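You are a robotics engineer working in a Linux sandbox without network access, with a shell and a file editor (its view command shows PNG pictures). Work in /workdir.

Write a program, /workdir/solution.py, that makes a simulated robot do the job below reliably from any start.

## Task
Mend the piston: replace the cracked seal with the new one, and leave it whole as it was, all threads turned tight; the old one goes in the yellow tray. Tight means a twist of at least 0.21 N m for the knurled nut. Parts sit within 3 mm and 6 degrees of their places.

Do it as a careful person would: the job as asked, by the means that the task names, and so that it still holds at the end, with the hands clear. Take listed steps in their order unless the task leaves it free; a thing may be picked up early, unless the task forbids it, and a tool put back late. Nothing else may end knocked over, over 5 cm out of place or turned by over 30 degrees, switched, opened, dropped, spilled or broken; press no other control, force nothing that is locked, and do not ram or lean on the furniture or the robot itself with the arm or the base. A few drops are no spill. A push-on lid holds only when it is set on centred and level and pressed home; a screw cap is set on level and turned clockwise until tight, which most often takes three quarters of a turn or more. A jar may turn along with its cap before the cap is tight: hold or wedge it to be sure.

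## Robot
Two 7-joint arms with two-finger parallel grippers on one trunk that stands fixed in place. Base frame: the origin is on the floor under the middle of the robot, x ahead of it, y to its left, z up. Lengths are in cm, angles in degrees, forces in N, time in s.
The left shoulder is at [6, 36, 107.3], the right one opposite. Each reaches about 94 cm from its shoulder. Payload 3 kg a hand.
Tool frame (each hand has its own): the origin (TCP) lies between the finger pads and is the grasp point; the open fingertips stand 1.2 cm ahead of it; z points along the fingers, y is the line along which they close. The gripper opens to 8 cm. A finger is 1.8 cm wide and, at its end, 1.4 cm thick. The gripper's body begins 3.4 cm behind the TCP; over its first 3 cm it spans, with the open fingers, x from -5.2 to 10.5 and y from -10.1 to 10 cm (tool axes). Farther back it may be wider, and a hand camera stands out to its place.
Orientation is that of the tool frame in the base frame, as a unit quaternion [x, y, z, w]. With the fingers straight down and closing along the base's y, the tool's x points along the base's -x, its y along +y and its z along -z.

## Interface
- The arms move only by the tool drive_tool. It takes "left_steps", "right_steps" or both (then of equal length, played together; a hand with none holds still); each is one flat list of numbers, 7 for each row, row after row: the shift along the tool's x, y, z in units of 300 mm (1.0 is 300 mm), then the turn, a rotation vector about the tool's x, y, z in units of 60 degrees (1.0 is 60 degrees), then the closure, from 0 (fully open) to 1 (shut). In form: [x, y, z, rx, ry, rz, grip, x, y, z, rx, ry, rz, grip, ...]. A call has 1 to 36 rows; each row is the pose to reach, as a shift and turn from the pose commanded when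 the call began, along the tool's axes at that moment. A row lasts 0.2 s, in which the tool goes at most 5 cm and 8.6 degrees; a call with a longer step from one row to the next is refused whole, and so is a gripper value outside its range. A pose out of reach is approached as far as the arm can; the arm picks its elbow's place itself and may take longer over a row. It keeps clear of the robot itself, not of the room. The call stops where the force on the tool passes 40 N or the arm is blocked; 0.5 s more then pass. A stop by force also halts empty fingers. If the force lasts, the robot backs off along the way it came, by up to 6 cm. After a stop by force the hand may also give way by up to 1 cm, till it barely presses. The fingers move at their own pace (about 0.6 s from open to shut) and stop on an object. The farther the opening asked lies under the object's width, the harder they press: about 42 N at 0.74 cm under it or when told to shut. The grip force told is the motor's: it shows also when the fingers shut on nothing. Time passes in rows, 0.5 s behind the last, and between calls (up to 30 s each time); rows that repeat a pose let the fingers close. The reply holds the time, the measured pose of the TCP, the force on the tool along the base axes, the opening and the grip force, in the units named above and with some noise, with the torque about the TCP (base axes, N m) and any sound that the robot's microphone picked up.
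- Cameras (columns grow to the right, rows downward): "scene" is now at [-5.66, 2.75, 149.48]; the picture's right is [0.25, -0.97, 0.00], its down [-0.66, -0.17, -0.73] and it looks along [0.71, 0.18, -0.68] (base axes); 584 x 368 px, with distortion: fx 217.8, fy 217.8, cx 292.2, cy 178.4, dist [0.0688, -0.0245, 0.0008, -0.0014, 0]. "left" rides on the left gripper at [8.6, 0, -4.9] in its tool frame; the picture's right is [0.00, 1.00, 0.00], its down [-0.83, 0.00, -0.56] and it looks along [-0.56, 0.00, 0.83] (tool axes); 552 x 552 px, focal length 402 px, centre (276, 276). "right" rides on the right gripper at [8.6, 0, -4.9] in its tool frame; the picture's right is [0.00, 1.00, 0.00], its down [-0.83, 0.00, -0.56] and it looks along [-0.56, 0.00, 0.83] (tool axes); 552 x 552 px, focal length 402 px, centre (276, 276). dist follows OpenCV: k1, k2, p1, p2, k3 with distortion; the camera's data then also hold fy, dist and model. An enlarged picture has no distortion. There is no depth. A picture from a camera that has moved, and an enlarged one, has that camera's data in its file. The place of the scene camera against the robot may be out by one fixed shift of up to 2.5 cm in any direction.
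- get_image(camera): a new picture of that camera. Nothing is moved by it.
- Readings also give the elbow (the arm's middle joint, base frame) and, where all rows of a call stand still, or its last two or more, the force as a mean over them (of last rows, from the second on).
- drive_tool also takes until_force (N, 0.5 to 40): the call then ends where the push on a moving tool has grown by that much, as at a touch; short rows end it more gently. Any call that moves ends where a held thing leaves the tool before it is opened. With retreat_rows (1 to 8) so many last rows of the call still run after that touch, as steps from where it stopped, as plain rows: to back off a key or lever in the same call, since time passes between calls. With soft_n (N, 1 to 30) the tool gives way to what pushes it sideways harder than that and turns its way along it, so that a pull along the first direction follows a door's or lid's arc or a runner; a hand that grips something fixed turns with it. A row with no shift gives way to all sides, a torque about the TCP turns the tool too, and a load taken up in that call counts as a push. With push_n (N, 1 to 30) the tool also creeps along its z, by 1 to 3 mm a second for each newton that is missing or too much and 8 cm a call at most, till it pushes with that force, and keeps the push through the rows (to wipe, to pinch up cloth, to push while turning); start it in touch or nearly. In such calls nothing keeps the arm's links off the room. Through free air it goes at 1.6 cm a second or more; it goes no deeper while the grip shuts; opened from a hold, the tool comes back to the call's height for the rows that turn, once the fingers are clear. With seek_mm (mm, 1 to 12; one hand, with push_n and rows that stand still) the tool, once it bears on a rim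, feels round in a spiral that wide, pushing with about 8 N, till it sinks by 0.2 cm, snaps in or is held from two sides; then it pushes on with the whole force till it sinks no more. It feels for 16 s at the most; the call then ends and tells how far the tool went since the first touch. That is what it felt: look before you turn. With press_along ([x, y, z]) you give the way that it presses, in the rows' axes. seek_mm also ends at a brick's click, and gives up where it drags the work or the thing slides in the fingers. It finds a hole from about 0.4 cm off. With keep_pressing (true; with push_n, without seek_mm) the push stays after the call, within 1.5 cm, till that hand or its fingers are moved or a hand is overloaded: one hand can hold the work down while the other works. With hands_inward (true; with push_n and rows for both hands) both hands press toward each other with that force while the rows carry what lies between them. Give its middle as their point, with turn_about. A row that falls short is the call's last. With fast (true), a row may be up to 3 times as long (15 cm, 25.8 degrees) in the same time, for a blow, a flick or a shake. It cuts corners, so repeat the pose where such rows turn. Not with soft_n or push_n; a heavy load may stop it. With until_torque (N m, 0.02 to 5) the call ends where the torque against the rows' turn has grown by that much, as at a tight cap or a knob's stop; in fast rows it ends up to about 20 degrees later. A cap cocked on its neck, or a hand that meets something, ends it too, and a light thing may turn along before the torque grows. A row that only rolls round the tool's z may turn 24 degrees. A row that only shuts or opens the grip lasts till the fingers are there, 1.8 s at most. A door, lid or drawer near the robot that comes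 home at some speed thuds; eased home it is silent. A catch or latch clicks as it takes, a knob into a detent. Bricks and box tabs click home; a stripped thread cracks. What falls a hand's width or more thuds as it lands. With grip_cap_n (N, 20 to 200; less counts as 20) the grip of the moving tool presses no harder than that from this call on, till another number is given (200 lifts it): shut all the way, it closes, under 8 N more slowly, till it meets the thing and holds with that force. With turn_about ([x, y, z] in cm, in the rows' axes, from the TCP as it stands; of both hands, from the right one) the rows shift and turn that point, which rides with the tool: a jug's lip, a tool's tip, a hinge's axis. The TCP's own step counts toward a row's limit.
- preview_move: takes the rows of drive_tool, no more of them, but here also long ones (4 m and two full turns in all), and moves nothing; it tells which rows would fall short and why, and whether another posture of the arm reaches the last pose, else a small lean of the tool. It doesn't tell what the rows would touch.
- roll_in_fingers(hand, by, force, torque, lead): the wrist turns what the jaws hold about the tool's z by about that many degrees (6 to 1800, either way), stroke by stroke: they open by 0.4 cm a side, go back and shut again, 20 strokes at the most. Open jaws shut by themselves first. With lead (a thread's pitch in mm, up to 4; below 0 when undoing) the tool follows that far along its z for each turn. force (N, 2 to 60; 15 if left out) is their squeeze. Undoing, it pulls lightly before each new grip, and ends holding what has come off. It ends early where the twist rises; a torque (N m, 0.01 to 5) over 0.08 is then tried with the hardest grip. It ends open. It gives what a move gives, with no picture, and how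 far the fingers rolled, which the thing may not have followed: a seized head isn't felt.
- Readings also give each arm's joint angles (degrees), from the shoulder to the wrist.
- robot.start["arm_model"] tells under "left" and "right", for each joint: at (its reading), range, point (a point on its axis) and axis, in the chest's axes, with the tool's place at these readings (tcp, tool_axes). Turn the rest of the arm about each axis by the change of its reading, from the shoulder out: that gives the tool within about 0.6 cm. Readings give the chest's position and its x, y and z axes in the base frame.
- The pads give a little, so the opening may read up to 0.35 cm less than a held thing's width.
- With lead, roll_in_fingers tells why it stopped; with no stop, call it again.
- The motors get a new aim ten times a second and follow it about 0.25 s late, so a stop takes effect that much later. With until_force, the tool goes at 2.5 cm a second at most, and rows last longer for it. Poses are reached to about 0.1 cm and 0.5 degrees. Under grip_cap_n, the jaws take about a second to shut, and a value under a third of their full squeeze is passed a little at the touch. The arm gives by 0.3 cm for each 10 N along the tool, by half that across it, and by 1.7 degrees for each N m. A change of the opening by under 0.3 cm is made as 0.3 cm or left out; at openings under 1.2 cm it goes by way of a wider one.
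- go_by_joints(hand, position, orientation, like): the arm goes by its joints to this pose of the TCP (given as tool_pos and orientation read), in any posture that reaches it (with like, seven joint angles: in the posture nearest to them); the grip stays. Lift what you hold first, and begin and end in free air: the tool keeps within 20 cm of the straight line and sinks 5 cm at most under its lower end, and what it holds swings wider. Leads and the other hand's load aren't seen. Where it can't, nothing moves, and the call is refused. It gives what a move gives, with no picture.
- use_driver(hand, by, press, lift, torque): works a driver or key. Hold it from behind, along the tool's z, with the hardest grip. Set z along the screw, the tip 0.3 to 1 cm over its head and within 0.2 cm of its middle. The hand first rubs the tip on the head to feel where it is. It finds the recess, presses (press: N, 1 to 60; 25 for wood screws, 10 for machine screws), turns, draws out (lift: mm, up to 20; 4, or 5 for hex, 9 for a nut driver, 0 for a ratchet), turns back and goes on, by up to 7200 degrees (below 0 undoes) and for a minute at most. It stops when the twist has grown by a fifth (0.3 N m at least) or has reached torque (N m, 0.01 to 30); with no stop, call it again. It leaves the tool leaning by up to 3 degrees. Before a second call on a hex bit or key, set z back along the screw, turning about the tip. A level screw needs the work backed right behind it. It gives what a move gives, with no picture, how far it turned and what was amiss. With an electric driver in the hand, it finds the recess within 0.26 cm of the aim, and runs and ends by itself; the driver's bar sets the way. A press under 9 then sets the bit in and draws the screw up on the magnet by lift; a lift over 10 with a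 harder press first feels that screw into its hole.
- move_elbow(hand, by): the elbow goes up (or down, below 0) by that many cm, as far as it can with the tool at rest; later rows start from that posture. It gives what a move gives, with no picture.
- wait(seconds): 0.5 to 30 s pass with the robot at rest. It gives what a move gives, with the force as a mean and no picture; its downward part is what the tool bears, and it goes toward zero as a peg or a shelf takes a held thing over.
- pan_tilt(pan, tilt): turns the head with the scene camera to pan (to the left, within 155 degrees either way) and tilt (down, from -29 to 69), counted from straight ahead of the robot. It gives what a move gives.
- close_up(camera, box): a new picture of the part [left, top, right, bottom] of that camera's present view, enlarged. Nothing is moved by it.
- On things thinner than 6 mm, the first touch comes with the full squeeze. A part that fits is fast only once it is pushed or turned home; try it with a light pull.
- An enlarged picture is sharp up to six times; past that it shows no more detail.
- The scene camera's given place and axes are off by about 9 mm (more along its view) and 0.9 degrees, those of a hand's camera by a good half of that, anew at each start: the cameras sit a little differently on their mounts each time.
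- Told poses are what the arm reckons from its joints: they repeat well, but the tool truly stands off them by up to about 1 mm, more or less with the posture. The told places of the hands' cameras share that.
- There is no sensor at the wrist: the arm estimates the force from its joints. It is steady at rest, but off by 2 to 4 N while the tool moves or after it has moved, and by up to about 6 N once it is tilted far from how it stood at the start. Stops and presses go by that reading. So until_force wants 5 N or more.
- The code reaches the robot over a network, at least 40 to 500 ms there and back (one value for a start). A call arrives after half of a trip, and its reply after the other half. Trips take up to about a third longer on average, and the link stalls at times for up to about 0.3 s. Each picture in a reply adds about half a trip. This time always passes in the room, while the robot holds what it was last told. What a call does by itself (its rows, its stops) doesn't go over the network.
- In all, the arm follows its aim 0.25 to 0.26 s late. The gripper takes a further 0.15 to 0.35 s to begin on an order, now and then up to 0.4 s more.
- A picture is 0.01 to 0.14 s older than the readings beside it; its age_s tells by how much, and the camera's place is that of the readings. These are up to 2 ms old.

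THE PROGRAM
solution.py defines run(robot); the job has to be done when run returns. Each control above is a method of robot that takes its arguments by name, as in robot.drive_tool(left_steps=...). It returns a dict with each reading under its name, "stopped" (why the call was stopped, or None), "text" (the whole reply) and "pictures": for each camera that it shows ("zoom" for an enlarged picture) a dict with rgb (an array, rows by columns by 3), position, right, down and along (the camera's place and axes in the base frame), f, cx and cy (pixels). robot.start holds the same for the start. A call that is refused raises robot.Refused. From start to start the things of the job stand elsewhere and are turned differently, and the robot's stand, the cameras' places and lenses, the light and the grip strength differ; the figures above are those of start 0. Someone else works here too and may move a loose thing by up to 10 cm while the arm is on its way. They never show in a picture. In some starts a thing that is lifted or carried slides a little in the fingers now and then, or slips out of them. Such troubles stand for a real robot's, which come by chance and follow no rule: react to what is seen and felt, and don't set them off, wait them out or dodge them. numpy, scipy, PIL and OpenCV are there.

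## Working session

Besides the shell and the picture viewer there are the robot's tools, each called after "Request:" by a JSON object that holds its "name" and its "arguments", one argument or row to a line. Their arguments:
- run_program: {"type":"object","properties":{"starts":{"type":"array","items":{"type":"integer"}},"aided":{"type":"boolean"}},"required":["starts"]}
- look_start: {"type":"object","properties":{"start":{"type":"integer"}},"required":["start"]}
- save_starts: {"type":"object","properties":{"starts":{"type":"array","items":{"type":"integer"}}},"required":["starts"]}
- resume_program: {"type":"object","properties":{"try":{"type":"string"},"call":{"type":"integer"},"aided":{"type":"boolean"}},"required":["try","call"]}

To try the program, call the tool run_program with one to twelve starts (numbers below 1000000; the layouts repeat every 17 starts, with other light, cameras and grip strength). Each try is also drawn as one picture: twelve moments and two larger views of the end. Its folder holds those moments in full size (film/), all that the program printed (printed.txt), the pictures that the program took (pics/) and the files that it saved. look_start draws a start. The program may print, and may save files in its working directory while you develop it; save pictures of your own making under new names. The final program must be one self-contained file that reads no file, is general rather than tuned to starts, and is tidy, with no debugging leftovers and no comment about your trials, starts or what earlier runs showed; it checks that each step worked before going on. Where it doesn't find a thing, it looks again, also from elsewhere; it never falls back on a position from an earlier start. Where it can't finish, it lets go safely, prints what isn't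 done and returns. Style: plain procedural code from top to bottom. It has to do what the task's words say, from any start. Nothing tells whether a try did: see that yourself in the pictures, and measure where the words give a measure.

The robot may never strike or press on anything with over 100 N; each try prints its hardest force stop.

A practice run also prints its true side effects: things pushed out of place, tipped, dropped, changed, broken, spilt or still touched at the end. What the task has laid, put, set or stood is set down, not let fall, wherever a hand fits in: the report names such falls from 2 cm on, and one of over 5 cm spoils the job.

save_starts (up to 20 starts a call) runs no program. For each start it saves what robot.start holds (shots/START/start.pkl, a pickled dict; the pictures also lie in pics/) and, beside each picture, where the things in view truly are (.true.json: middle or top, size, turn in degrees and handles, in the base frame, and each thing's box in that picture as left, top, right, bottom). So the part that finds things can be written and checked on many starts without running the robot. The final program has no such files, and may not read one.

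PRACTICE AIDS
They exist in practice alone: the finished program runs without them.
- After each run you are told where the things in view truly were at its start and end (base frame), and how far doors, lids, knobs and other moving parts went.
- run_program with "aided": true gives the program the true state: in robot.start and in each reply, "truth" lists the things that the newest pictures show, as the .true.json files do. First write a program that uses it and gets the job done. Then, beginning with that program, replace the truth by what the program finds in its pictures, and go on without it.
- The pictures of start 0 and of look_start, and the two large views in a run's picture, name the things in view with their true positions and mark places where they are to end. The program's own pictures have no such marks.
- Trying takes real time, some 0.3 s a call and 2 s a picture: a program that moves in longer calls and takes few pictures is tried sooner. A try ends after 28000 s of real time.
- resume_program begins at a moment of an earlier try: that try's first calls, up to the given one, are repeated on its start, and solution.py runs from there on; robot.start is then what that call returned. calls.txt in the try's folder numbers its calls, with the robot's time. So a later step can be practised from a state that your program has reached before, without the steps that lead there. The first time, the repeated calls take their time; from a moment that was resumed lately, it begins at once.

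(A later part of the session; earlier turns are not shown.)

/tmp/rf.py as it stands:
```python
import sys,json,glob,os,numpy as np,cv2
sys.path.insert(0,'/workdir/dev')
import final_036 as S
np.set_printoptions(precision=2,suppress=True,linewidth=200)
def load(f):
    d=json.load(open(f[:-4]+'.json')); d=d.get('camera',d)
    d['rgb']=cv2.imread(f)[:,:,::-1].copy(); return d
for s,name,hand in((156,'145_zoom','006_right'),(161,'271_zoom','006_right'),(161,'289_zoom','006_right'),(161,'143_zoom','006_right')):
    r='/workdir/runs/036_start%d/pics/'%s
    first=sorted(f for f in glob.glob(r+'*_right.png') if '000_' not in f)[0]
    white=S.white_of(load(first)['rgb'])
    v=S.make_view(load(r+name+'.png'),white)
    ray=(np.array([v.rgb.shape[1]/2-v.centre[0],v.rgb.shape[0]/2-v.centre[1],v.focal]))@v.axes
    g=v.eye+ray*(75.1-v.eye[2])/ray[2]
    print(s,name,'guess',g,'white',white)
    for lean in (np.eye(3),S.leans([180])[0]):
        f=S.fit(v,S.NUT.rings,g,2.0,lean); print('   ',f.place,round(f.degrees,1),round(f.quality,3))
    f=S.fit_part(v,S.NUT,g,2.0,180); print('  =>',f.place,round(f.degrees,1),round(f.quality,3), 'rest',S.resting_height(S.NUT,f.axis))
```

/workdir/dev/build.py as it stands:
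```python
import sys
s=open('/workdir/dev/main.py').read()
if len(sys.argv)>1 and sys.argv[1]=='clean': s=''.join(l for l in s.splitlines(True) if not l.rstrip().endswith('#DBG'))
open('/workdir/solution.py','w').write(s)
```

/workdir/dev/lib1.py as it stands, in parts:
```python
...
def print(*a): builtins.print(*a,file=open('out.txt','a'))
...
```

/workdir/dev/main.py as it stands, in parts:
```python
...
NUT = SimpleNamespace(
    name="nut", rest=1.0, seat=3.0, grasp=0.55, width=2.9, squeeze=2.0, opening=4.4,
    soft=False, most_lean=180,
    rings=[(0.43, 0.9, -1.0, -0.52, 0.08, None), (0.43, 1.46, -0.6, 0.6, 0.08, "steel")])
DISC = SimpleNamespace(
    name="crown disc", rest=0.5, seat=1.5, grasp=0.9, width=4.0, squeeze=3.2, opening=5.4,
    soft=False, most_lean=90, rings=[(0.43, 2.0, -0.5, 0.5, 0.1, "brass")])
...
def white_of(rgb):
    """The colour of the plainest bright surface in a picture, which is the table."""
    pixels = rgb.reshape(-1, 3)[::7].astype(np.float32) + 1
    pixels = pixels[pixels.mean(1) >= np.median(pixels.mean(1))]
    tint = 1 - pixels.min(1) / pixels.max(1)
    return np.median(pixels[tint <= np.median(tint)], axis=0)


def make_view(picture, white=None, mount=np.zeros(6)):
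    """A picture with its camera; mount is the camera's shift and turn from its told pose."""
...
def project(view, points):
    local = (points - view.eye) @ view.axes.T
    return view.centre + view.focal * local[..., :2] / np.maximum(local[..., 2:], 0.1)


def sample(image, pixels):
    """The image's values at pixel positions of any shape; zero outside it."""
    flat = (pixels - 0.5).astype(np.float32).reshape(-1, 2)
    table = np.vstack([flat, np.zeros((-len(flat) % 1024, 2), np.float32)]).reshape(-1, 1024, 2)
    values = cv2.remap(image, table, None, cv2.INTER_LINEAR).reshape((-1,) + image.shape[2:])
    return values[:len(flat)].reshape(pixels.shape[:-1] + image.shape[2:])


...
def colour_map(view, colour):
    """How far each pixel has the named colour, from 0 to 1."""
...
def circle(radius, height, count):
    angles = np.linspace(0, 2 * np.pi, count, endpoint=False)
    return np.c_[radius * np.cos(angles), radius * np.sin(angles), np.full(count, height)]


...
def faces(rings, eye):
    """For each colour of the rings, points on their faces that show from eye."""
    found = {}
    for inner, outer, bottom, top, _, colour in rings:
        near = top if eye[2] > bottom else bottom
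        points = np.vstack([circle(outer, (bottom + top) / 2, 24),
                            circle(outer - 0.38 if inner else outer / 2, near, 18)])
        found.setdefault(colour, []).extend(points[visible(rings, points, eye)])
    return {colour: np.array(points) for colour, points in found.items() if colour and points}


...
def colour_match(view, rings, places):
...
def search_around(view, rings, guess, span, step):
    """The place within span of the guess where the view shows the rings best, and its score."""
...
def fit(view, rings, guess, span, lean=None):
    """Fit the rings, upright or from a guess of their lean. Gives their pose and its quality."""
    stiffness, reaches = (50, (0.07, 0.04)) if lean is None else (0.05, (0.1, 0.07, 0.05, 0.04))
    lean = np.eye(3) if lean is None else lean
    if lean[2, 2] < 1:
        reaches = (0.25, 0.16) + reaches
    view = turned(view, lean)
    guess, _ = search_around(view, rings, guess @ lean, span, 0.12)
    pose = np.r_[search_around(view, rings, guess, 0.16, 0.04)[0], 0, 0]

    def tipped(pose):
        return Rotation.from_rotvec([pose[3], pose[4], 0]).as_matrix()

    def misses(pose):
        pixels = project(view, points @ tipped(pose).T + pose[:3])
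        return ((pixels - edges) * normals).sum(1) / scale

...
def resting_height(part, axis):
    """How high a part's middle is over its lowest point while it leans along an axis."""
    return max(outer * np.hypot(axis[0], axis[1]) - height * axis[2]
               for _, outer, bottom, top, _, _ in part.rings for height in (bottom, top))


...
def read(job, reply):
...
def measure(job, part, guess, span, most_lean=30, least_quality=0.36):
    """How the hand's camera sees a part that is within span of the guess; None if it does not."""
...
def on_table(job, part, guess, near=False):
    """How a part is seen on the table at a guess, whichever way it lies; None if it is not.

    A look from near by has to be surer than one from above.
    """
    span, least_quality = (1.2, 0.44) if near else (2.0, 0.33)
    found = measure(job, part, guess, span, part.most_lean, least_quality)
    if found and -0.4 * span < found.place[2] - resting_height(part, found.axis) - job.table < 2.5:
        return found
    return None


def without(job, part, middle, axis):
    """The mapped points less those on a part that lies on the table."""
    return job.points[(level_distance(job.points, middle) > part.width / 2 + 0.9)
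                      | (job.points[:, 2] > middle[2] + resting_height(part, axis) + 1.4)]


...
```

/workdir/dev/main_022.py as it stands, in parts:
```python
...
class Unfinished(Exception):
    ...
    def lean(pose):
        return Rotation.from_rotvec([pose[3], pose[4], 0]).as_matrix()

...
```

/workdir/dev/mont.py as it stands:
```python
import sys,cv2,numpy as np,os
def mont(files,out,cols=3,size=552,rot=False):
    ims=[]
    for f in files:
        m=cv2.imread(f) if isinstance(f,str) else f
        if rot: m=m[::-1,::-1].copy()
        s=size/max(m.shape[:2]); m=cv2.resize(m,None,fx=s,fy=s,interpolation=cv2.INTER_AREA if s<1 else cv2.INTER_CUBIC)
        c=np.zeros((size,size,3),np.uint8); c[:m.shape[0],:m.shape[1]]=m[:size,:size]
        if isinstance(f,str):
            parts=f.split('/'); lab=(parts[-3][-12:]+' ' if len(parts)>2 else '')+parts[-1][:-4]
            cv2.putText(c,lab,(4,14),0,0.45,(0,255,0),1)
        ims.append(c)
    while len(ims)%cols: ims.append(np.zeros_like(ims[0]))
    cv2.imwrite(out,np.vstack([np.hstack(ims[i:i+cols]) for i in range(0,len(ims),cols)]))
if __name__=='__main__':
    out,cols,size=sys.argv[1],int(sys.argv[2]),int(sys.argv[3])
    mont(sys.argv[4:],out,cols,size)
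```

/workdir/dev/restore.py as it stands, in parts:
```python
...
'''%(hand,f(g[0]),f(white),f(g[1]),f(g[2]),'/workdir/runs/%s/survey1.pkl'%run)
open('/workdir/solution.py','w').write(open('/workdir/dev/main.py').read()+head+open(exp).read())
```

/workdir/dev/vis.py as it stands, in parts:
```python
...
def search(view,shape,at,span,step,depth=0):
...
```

View /tmp/ev.png

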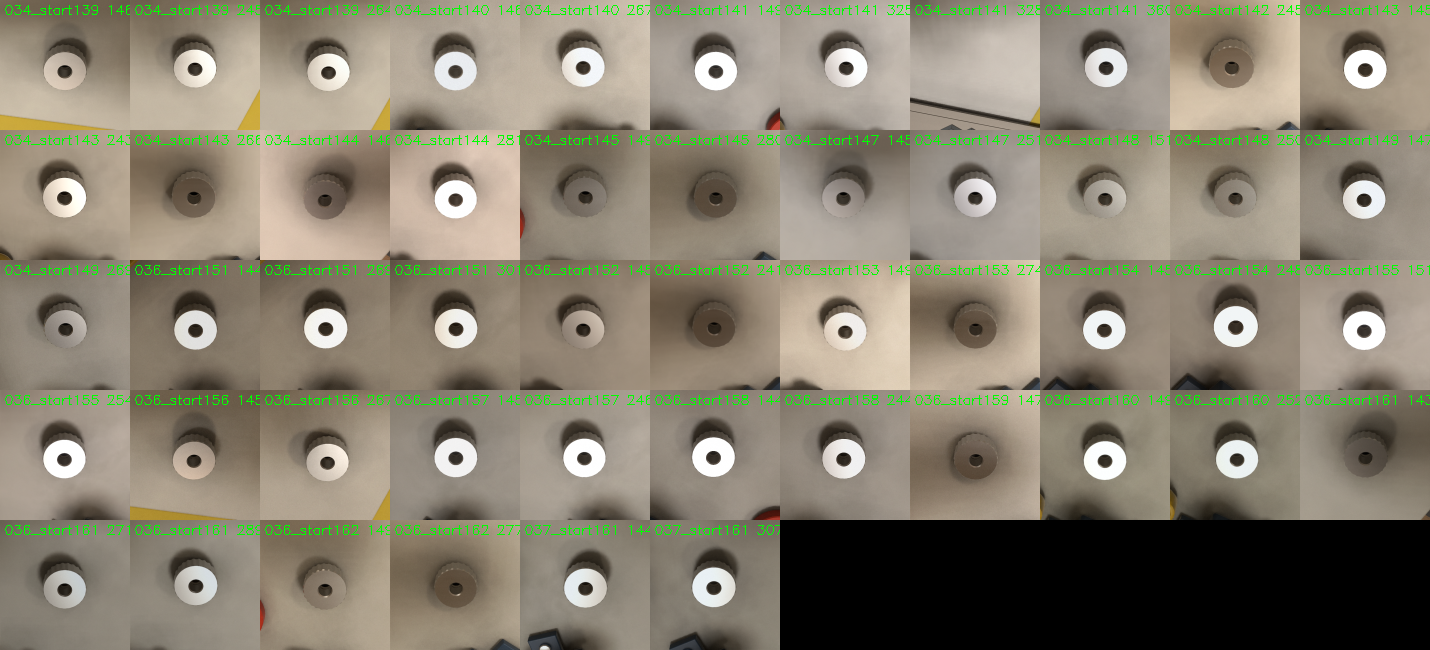

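```bash
cd /workdir && cat > /tmp/var.py <<'EOF'
exec(open('/tmp/rf.py').read().split('for s,name')[0])
import pickle,time,inspect
from multiprocessing import Pool
cv2.setNumThreads(1)
data=[d for d in pickle.load(open('/tmp/farnuts.pkl','rb')) if '141/pics/328' not in d[0]]
src=inspect.getsource(S.fit)
def variant(*subs):
    s=src
    for a,b in subs:
        assert a in s,a; s=s.replace(a,b)
    g=dict(vars(S)); exec(s,g); return g['fit']
V={'cur':variant(),
 'wide':variant(('(0.05, (0.1, 0.07','(0.05, (0.16, 0.1, 0.07')),
 'span.28':variant(('guess, 0.16, 0.04)','guess, 0.28, 0.04)')),
 'twice':variant(('guess, _ = search_around(view, rings, guess @ lean, span, 0.12)','guess, _ = search_around(view, rings, guess @ lean, span, 0.12)\n    guess, _ = search_around(view, rings, guess, 0.3, 0.06)')),
 'step.06':variant(('guess, 0.16, 0.04)','guess, 0.24, 0.06)')),
 'step.03':variant(('guess, 0.16, 0.04)','guess, 0.21, 0.03)')),
}
def one(i):
    f,white,g0=data[i]; v=S.make_view(load(f),white); rng=np.random.default_rng(i); res={k:[] for k in V}
    for k in range(3):
        g=g0+rng.normal(0,[.1,.1,.25])
        for n,fit in V.items():
            a=fit(v,S.NUT.rings,g,2.0,np.eye(3)); res[n].append((a.quality,a.place[2],a.degrees))
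    return res
with Pool(2) as p: R=p.map(one,range(len(data)))
best=np.array([max(q for n in V for q,_,_ in r[n]) for r in R])
print('best',np.round(best,2))
for n in V:
    q=np.array([[x[0] for x in r[n]] for r in R])
    print(n,'mean %.3f'%q.mean(),'worse than best by .06: %.2f'%(q<best[:,None]-0.06).mean(),'<=0.5: %.2f'%(q<=0.5).mean(),'min %.2f'%q.min())
EOF
time python /tmp/var.py
```

```text
best [0.63 0.63 0.54 0.49 0.56 0.56 0.58 0.45 0.58 0.47 0.68 0.57 0.52 0.53 0.52 0.53 0.52 0.6  0.56 0.53 0.64 0.61 0.53 0.51 0.47 0.53 0.5  0.57 0.54 0.44 0.61 0.52 0.56 0.58 0.61 0.54 0.54 0.45 0.63
 0.57 0.53 0.52 0.48 0.55 0.56 0.51 0.54 0.56 0.55]
cur mean 0.513 worse than best by .06: 0.20 <=0.5: 0.41 min 0.40
wide mean 0.508 worse than best by .06: 0.26 <=0.5: 0.43 min 0.40
span.28 mean 0.513 worse than best by .06: 0.20 <=0.5: 0.41 min 0.40
twice mean 0.511 worse than best by .06: 0.22 <=0.5: 0.39 min 0.40
step.06 mean 0.507 worse than best by .06: 0.24 <=0.5: 0.44 min 0.40
step.03 mean 0.510 worse than best by .06: 0.22 <=0.5: 0.41 min 0.40
real	2m8.540s
user	3m28.179s
sys	0m15.650s
```

```bash
cd /workdir && python - <<'EOF'
s=open('dev/main.py').read()
old=s[s.index('    A look from near by has to be surer'):s.index('def without(')]
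new='''    A look from near by has to be surer than one from above, which may also mistake the lean.
    """
    span, least_quality = (1.2, 0.44) if near else (2.0, 0.33)
    for most_lean in [part.most_lean] if near else [part.most_lean, 0]:
        found = measure(job, part, guess, span, most_lean, least_quality)
        if found is None:
            break
        if -0.4 * span < found.place[2] - resting_height(part, found.axis) - job.table < 2.5:
            return found
    return None


'''
open('dev/main.py','w').write(s.replace(old,new))
EOF
cat > /tmp/marg.py <<'EOF'
import glob,re,numpy as np
from collections import defaultdict
D=defaultdict(list)
for d in sorted(glob.glob('/workdir/runs/0[123][0-9]_start*/out.txt')):
    if int(d.split('/')[-2][:3])<19: continue
    L=open(d).read().split('\n')
    if not any('find the piston' in l for l in L): continue
    step='';last=''
    for i,l in enumerate(L):
        if ' == ' in l: step=l.split('== ')[1][:12]
        m=re.search(r'fit (\d+) (.*?) \[(.*?)\] off \[(.*?)\] lean (\S+) q (\S+)',l)
        if m:
            z=float(m.group(3).split()[2]); q=float(m.group(6)); part=m.group(2)
            if z<80: ctx='far' if ('set down' in last or 'plan' in last) else 'near'
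            elif 'gripped' in last: ctx='held'
            else: ctx='piston'
            D[part,ctx].append((q,d.split('/')[-2],int(m.group(1))))
        if '@' not in l: last=l
        for key,pat in (('tray',r' tray \[.*\] \d+ (\S+)'),('trayseen',r'tray seen \[.*?\] \d+ (\S+)'),('intray',r'in tray \[.*?\] \S+ \[.*?\] (\S+)'),('intray0',r'in tray \[.*?\] (\S+)'),('find seal',r'find new seal \[.*?\] (\S+)')):
            m=re.search(pat,l)
            if m and not(key=='tray' and 'in tray' in l): D[key,''].append((float(m.group(1)),d.split('/')[-2],0))
for k,v in sorted(D.items()):
    v.sort(); q=np.array([x[0] for x in v])
    print(k,len(v),'p10 %.2f med %.2f'%(np.percentile(q,10),np.median(q)),' '.join('%.2f@%s/%d'%(a,b.replace('_start',':'),c) for a,b,c in v[:7]))
EOF
python /tmp/marg.py
```

```text
('crown disc', 'far') 79 p10 0.38 med 0.63 0.00@031:129/26 0.00@031:132/26 0.20@031:132/27 0.26@031:132/25 0.29@031:129/27 0.30@031:129/25 0.32@031:129/24
('crown disc', 'held') 40 p10 0.70 med 0.75 0.70@019:111/21 0.70@034:147/21 0.70@031:131/33 0.70@019:105/23 0.70@022:125/26 0.71@034:145/23 0.71@019:113/21
('crown disc', 'near') 96 p10 0.31 med 0.67 0.00@019:105/20 0.09@031:130/20 0.10@034:141/23 0.23@022:117/22 0.24@022:117/23 0.24@022:117/25 0.27@022:121/26
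('crown disc', 'piston') 144 p10 0.16 med 0.70 0.09@031:136/15 0.11@031:133/14 0.11@031:136/14 0.12@031:138/15 0.13@031:138/14 0.13@031:132/24 0.13@031:134/14
('find seal', '') 59 p10 0.75 med 0.79 0.72@019:106/0 0.72@034:140/0 0.73@031:133/0 0.74@019:113/0 0.74@022:123/0 0.75@034:147/0 0.76@022:125/0
('intray', '') 45 p10 0.56 med 0.60 0.52@034:140/0 0.54@034:147/0 0.54@022:127/0 0.56@022:124/0 0.56@022:121/0 0.56@034:146/0 0.57@031:138/0
('intray0', '') 45 p10 0.72 med 0.85 0.54@034:150/0 0.58@031:134/0 0.63@022:117/0 0.66@019:116/0 0.71@034:142/0 0.72@024:125/0 0.72@022:125/0
('new seal', 'far') 40 p10 0.48 med 0.57 0.00@031:134/21 0.00@031:134/22 0.01@031:134/20 0.12@031:133/19 0.52@031:138/21 0.53@034:140/17 0.53@034:145/17
('new seal', 'held') 43 p10 0.52 med 0.56 0.40@022:125/22 0.48@022:117/20 0.48@024:125/17 0.50@024:16/19 0.52@019:106/17 0.52@031:138/23 0.52@031:130/17
('new seal', 'near') 82 p10 0.54 med 0.59 0.00@022:127/18 0.00@031:133/18 0.00@031:134/19 0.00@034:149/16 0.51@019:106/15 0.53@022:117/18 0.54@022:123/18
('new seal', 'piston') 58 p10 0.00 med 0.56 0.00@019:109/19 0.00@019:109/20 0.00@022:124/19 0.00@022:124/20 0.00@022:125/18 0.00@022:125/19 0.00@031:135/19
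('nut', 'far') 96 p10 0.44 med 0.55 0.10@031:131/49 0.12@031:131/50 0.12@031:131/41 0.12@031:131/42 0.25@031:131/48 0.29@031:131/39 0.32@031:131/40
('nut', 'held') 40 p10 0.61 med 0.67 0.34@022:125/30 0.55@024:16/27 0.59@022:127/28 0.61@034:149/27 0.61@019:113/25 0.62@024:125/25 0.63@031:138/39
('nut', 'near') 79 p10 0.54 med 0.65 0.18@034:143/24 0.21@022:117/11 0.47@031:132/11 0.48@031:131/52 0.48@022:123/26 0.50@019:106/23 0.52@022:127/26
('nut', 'piston') 706 p10 0.59 med 0.71 0.13@022:128/12 0.13@022:126/12 0.15@022:122/11 0.15@022:126/11 0.17@022:123/11 0.18@031:136/31 0.18@034:141/13
('old seal', 'far') 3 p10 0.60 med 0.62 0.59@031:137/26 0.62@031:137/18 0.62@031:137/22
('old seal', 'near') 3 p10 0.62 med 0.63 0.61@031:137/27 0.63@031:137/23 0.64@031:137/19
('old seal', 'piston') 66 p10 0.30 med 0.54 0.15@031:137/21 0.16@031:137/20 0.16@031:137/24 0.17@031:137/16 0.24@031:137/17 0.25@031:137/25 0.29@022:118/16
('tray', '') 60 p10 0.84 med 0.92 0.77@031:137/0 0.77@031:137/0 0.77@031:137/0 0.84@019:106/0 0.84@034:140/0 0.84@022:123/0 0.84@022:120/0
('trayseen', '') 45 p10 0.77 med 0.91 0.61@034:150/0 0.63@031:134/0 0.66@022:117/0 0.71@019:116/0 0.77@022:125/0 0.77@034:142/0 0.78@024:125/0
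```

```bash
cd /workdir && cat > /tmp/disc.py <<'EOF'
exec(open('/tmp/rf.py').read().split('for s,name')[0])
import pickle
from multiprocessing import Pool
from mont import mont
cv2.setNumThreads(1)
def one(r):
    out=[]
    hands=sorted(f for f in glob.glob(r+'*_right.png')+glob.glob(r+'*_left.png') if '/000_' not in f)
    if not hands: return out
    white=S.white_of(load(hands[0])['rgb'])
    for f in sorted(glob.glob(r+'*_zoom.png')):
        d=json.load(open(f[:-4]+'.json'))
        if not 82<d['position'][2]<96 or int(os.path.basename(f)[:3])<100: continue
        v=S.make_view(load(f),white)
        ray=(np.array([v.rgb.shape[1]/2-v.centre[0],v.rgb.shape[0]/2-v.centre[1],v.focal]))@v.axes
        g=v.eye+ray*(74.6-v.eye[2])/ray[2]
        side=v.rgb.shape[0]*((g-v.eye)@v.axes[2])/v.focal
        far=v.eye[2]>91; span=2.0 if far else 1.2
        if abs(side-2.2*(2+span+0.6))>0.3: continue
        if S.sample(S.colour_map(v,'red'),S.project(v,g+S.circle(1.8,0.5,20))).mean()>0.3: continue
        a=S.fit(v,S.DISC.rings,g,span,np.eye(3))
        out.append((a.quality,f,far,S.colour_match(v,S.DISC.rings,a.place[None])[0],white,g))
    return out
rs=[r for r in sorted(glob.glob('/workdir/runs/0[123][0-9]_start*/pics/')) if r.split('/')[-3][:3] in('015','019','024','034','036','037')]
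with Pool(2) as p: R=sum(p.map(one,rs),[])
pickle.dump(R,open('/tmp/discs.pkl','wb'))
R.sort(key=lambda x:x[0]); print(len(R))
for far in(True,False): print(far,np.round([x[0] for x in R if x[2]==far],2))
print([(round(x[0],2),round(float(x[3]),2),int(x[2])) for x in R[:22]])
mont([x[1] for x in R[:22]],'/tmp/ev.png',11,140)
EOF
time python /tmp/disc.py
```

```text
92
True [0.   0.   0.   0.   0.01 0.41 0.42 0.42 0.42 0.43 0.43 0.44 0.45 0.45 0.46 0.47 0.49 0.53 0.54 0.54 0.58 0.59 0.6  0.6  0.61 0.61 0.61 0.62 0.62 0.63 0.63 0.63 0.64 0.64 0.64 0.64 0.65 0.65 0.65
 0.65 0.68 0.68 0.69 0.69 0.69 0.69 0.7  0.74 0.76]
False [0.   0.   0.   0.   0.   0.03 0.06 0.11 0.65 0.65 0.66 0.67 0.67 0.67 0.68 0.68 0.68 0.69 0.69 0.69 0.69 0.69 0.69 0.69 0.69 0.69 0.69 0.71 0.71 0.71 0.73 0.73 0.73 0.73 0.73 0.74 0.74 0.74 0.75
 0.76 0.76 0.77 0.78]
[(np.float64(0.0), 0.0, 0), (np.float64(0.0), 0.0, 0), (np.float64(0.0), 0.0, 0), (np.float64(0.0), 0.0, 1), (np.float64(0.0), 0.0, 1), (np.float64(0.0), 0.0, 1), (np.float64(0.0), 0.0, 1), (np.float64(0.0), 0.0, 0), (np.float64(0.0), 0.01, 0), (np.float64(0.01), 0.01, 1), (np.float64(0.03), 0.09, 0), (np.float64(0.06), 0.12, 0), (np.float64(0.11), 0.17, 0), (np.float64(0.41), 0.36, 1), (np.float64(0.42), 0.36, 1), (np.float64(0.42), 0.36, 1), (np.float64(0.42), 0.36, 1), (np.float64(0.43), 0.36, 1), (np.float64(0.43), 0.34, 1), (np.float64(0.44), 0.35, 1), (np.float64(0.45), 0.36, 1), (np.float64(0.45), 0.35, 1)]
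real	0m18.571s
user	0m33.271s
sys	0m1.769s
```

View /tmp/ev.png

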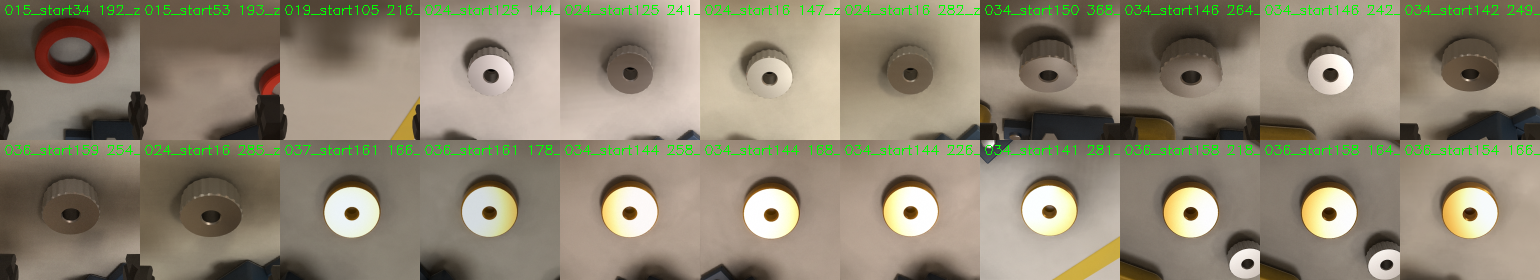

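```bash
cd /workdir && python - <<'EOF'
s=open('dev/main.py').read()
a='''    """For each colour of the rings, points on their faces that show from eye."""'''
b='''    """For each colour of the rings, points on their faces that show from eye.

    A wall gets as many as a top, which may mirror the lamp and then shows no colour.
    """'''
assert a in s; s=s.replace(a,b)
a='circle(outer, (bottom + top) / 2, 24)'; assert a in s; s=s.replace(a,'circle(outer, (bottom + top) / 2, 40)')
open('dev/main.py','w').write(s)
EOF
python dev/build.py clean && cp solution.py dev/cand.py && sed -i 's/import final_036 as S/import cand as S/' /tmp/rf.py && python /tmp/disc.py && head -30 dev/t30.py dev/t40.py | cut -c1-170
```

```text
92
True [0.   0.   0.   0.   0.01 0.54 0.55 0.55 0.56 0.56 0.57 0.57 0.58 0.58 0.58 0.59 0.59 0.6  0.6  0.6  0.6  0.61 0.61 0.61 0.61 0.62 0.63 0.63 0.63 0.64 0.64 0.64 0.64 0.65 0.65 0.65 0.65 0.65 0.65
 0.66 0.68 0.69 0.69 0.69 0.75 0.75 0.76 0.8  0.8 ]
False [0.   0.   0.   0.   0.01 0.03 0.05 0.09 0.65 0.65 0.66 0.67 0.67 0.67 0.68 0.68 0.68 0.69 0.69 0.69 0.69 0.69 0.69 0.69 0.69 0.69 0.69 0.71 0.71 0.71 0.73 0.73 0.73 0.73 0.73 0.74 0.74 0.74 0.75
 0.76 0.76 0.77 0.78]
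[(np.float64(0.0), 0.0, 0), (np.float64(0.0), 0.0, 0), (np.float64(0.0), 0.0, 0), (np.float64(0.0), 0.0, 1), (np.float64(0.0), 0.0, 1), (np.float64(0.0), 0.0, 1), (np.float64(0.0), 0.0, 1), (np.float64(0.0), 0.0, 0), (np.float64(0.01), 0.02, 1), (np.float64(0.01), 0.02, 0), (np.float64(0.03), 0.07, 0), (np.float64(0.05), 0.09, 0), (np.float64(0.09), 0.14, 0), (np.float64(0.54), 0.47, 1), (np.float64(0.55), 0.47, 1), (np.float64(0.55), 0.49, 1), (np.float64(0.56), 0.47, 1), (np.float64(0.56), 0.47, 1), (np.float64(0.57), 0.45, 1), (np.float64(0.57), 0.46, 1), (np.float64(0.58), 0.47, 1), (np.float64(0.58), 0.93, 1)]
==> dev/t30.py <==
import sys, pickle, json, time
sys.path.insert(0,'dev')
import main
from main import *
from PIL import Image
np.set_printoptions(precision=2,suppress=True,linewidth=200)
P={p.name:p for p in (NUT,DISC,OLD_SEAL,NEW_SEAL)}
items=pickle.load(open('dev/ds.pkl','rb'))
def view_of(i):
    j=json.load(open(i['pic']+'.json')); j['rgb']=np.array(Image.open(i['pic']+'.png').convert('RGB'))
    return make_view(j,i['white'],i['mount'])
def draw(view,rings,f,tag):
    im=view.rgb[:,:,::-1].copy(); pts,_=outline(rings,(view.eye-f.place)@f.lean)
    for u,v in project(view,pts@f.lean.T+f.place)-0.5: cv2.circle(im,(int(np.clip(u,-99,999)*16),int(np.clip(v,-99,999)*16)),20,(0,255,0),-1,cv2.LINE_AA,4)
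    for k,t in enumerate(tag.split('\n')): cv2.putText(im,t,(4,30+32*k),0,1.0,(0,255,255),2)
    return im
def sheet(ims,out,cols=5,size=320):
    ims=[cv2.resize(i,(size,size),interpolation=cv2.INTER_AREA) for i in ims]
    while len(ims)%cols: ims.append(ims[0]*0)
    cv2.imwrite(out,np.vstack([np.hstack(ims[i:i+cols]) for i in range(0,len(ims),cols)]))
def span_of(i):
    d=level_distance(i['guess'],i['piston'])
    return 1.5 if d>3 else 1.2 if abs(i['guess'][2]-i['piston'][2]-P[i['part']].seat+P[i['part']].rest-0.5)<0.02 else 0.8
def refit(v,i):
    p=P[i['part']]
    return fit_part(v,p,i['guess']+p.rest*UP,span_of(i),p.most_lean if span_of(i)==1.5 else 45 if p.soft else 15)
if __name__=='__main__':
    ims=[]
    for a in sys.argv[1:]:
        run,ns=a.split(':')

==> dev/t40.py <==
import sys,glob,re; sys.path.insert(0,'dev')
from t30 import *
from multiprocessing import Pool
cv2.setNumThreads(1)
def load(run,ref='022_start117'):
    i=dict([x for x in items if x['run']==ref][0]); out=[]
    z=sorted(glob.glob('runs/%s/pics/*zoom.png'%run),key=lambda p:int(re.findall(r'(\d+)_zoom',p)[0]))
    L=[l for l in open('runs/%s/out.txt'%run) if '  fit ' in l]
    for p,l in zip(z,L):
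        a,b=[np.array([float(x) for x in g.split()]) for g in re.findall(r'\[(.*?)\]',l)[:2]]
        d=dict(i,pic=p[:-4],g=a-b,n=int(l.split()[2]),run=run); v=view_of(d)
        d['span']=2.0 if np.linalg.norm(v.eye-d['g'])>16 else 1.0
        out.append(d)
    return out
def hard():
    H=load('026_start117')[:6]+load('027_start117')+load('028_start117')
    for d in H:
        r,n=d['run'][:3],d['n']
        d['truth']='none' if (r,n) in (('026',3),('028',9),('028',19),('028',21)) else 'side' if r=='028' and n in (7,8,10,11,16,17,18,20,22,23) else 'inv'
    return H
def one(d):
    v=view_of(d); t=time.time()
    R=[]
    for l in [np.eye(3)]+leans([180,90]):
        f=fit(v,NUT.rings,d['g'],d['span'],l); f.promise=search_around(turned(v, l), NUT.rings, d['g'] @ l, d['span'], 0.25)[1]; R.append(f)
    return R,time.time()-t
if __name__=='__main__':
    H=[d for d in hard() if d['truth']!='inv']
    with Pool(2) as p: R=p.map(one,H)
    ims=[]
```

```bash
cd /workdir && python dev/build.py && cp dev/main.py dev/main_038.py
```

```text
(no output)
```

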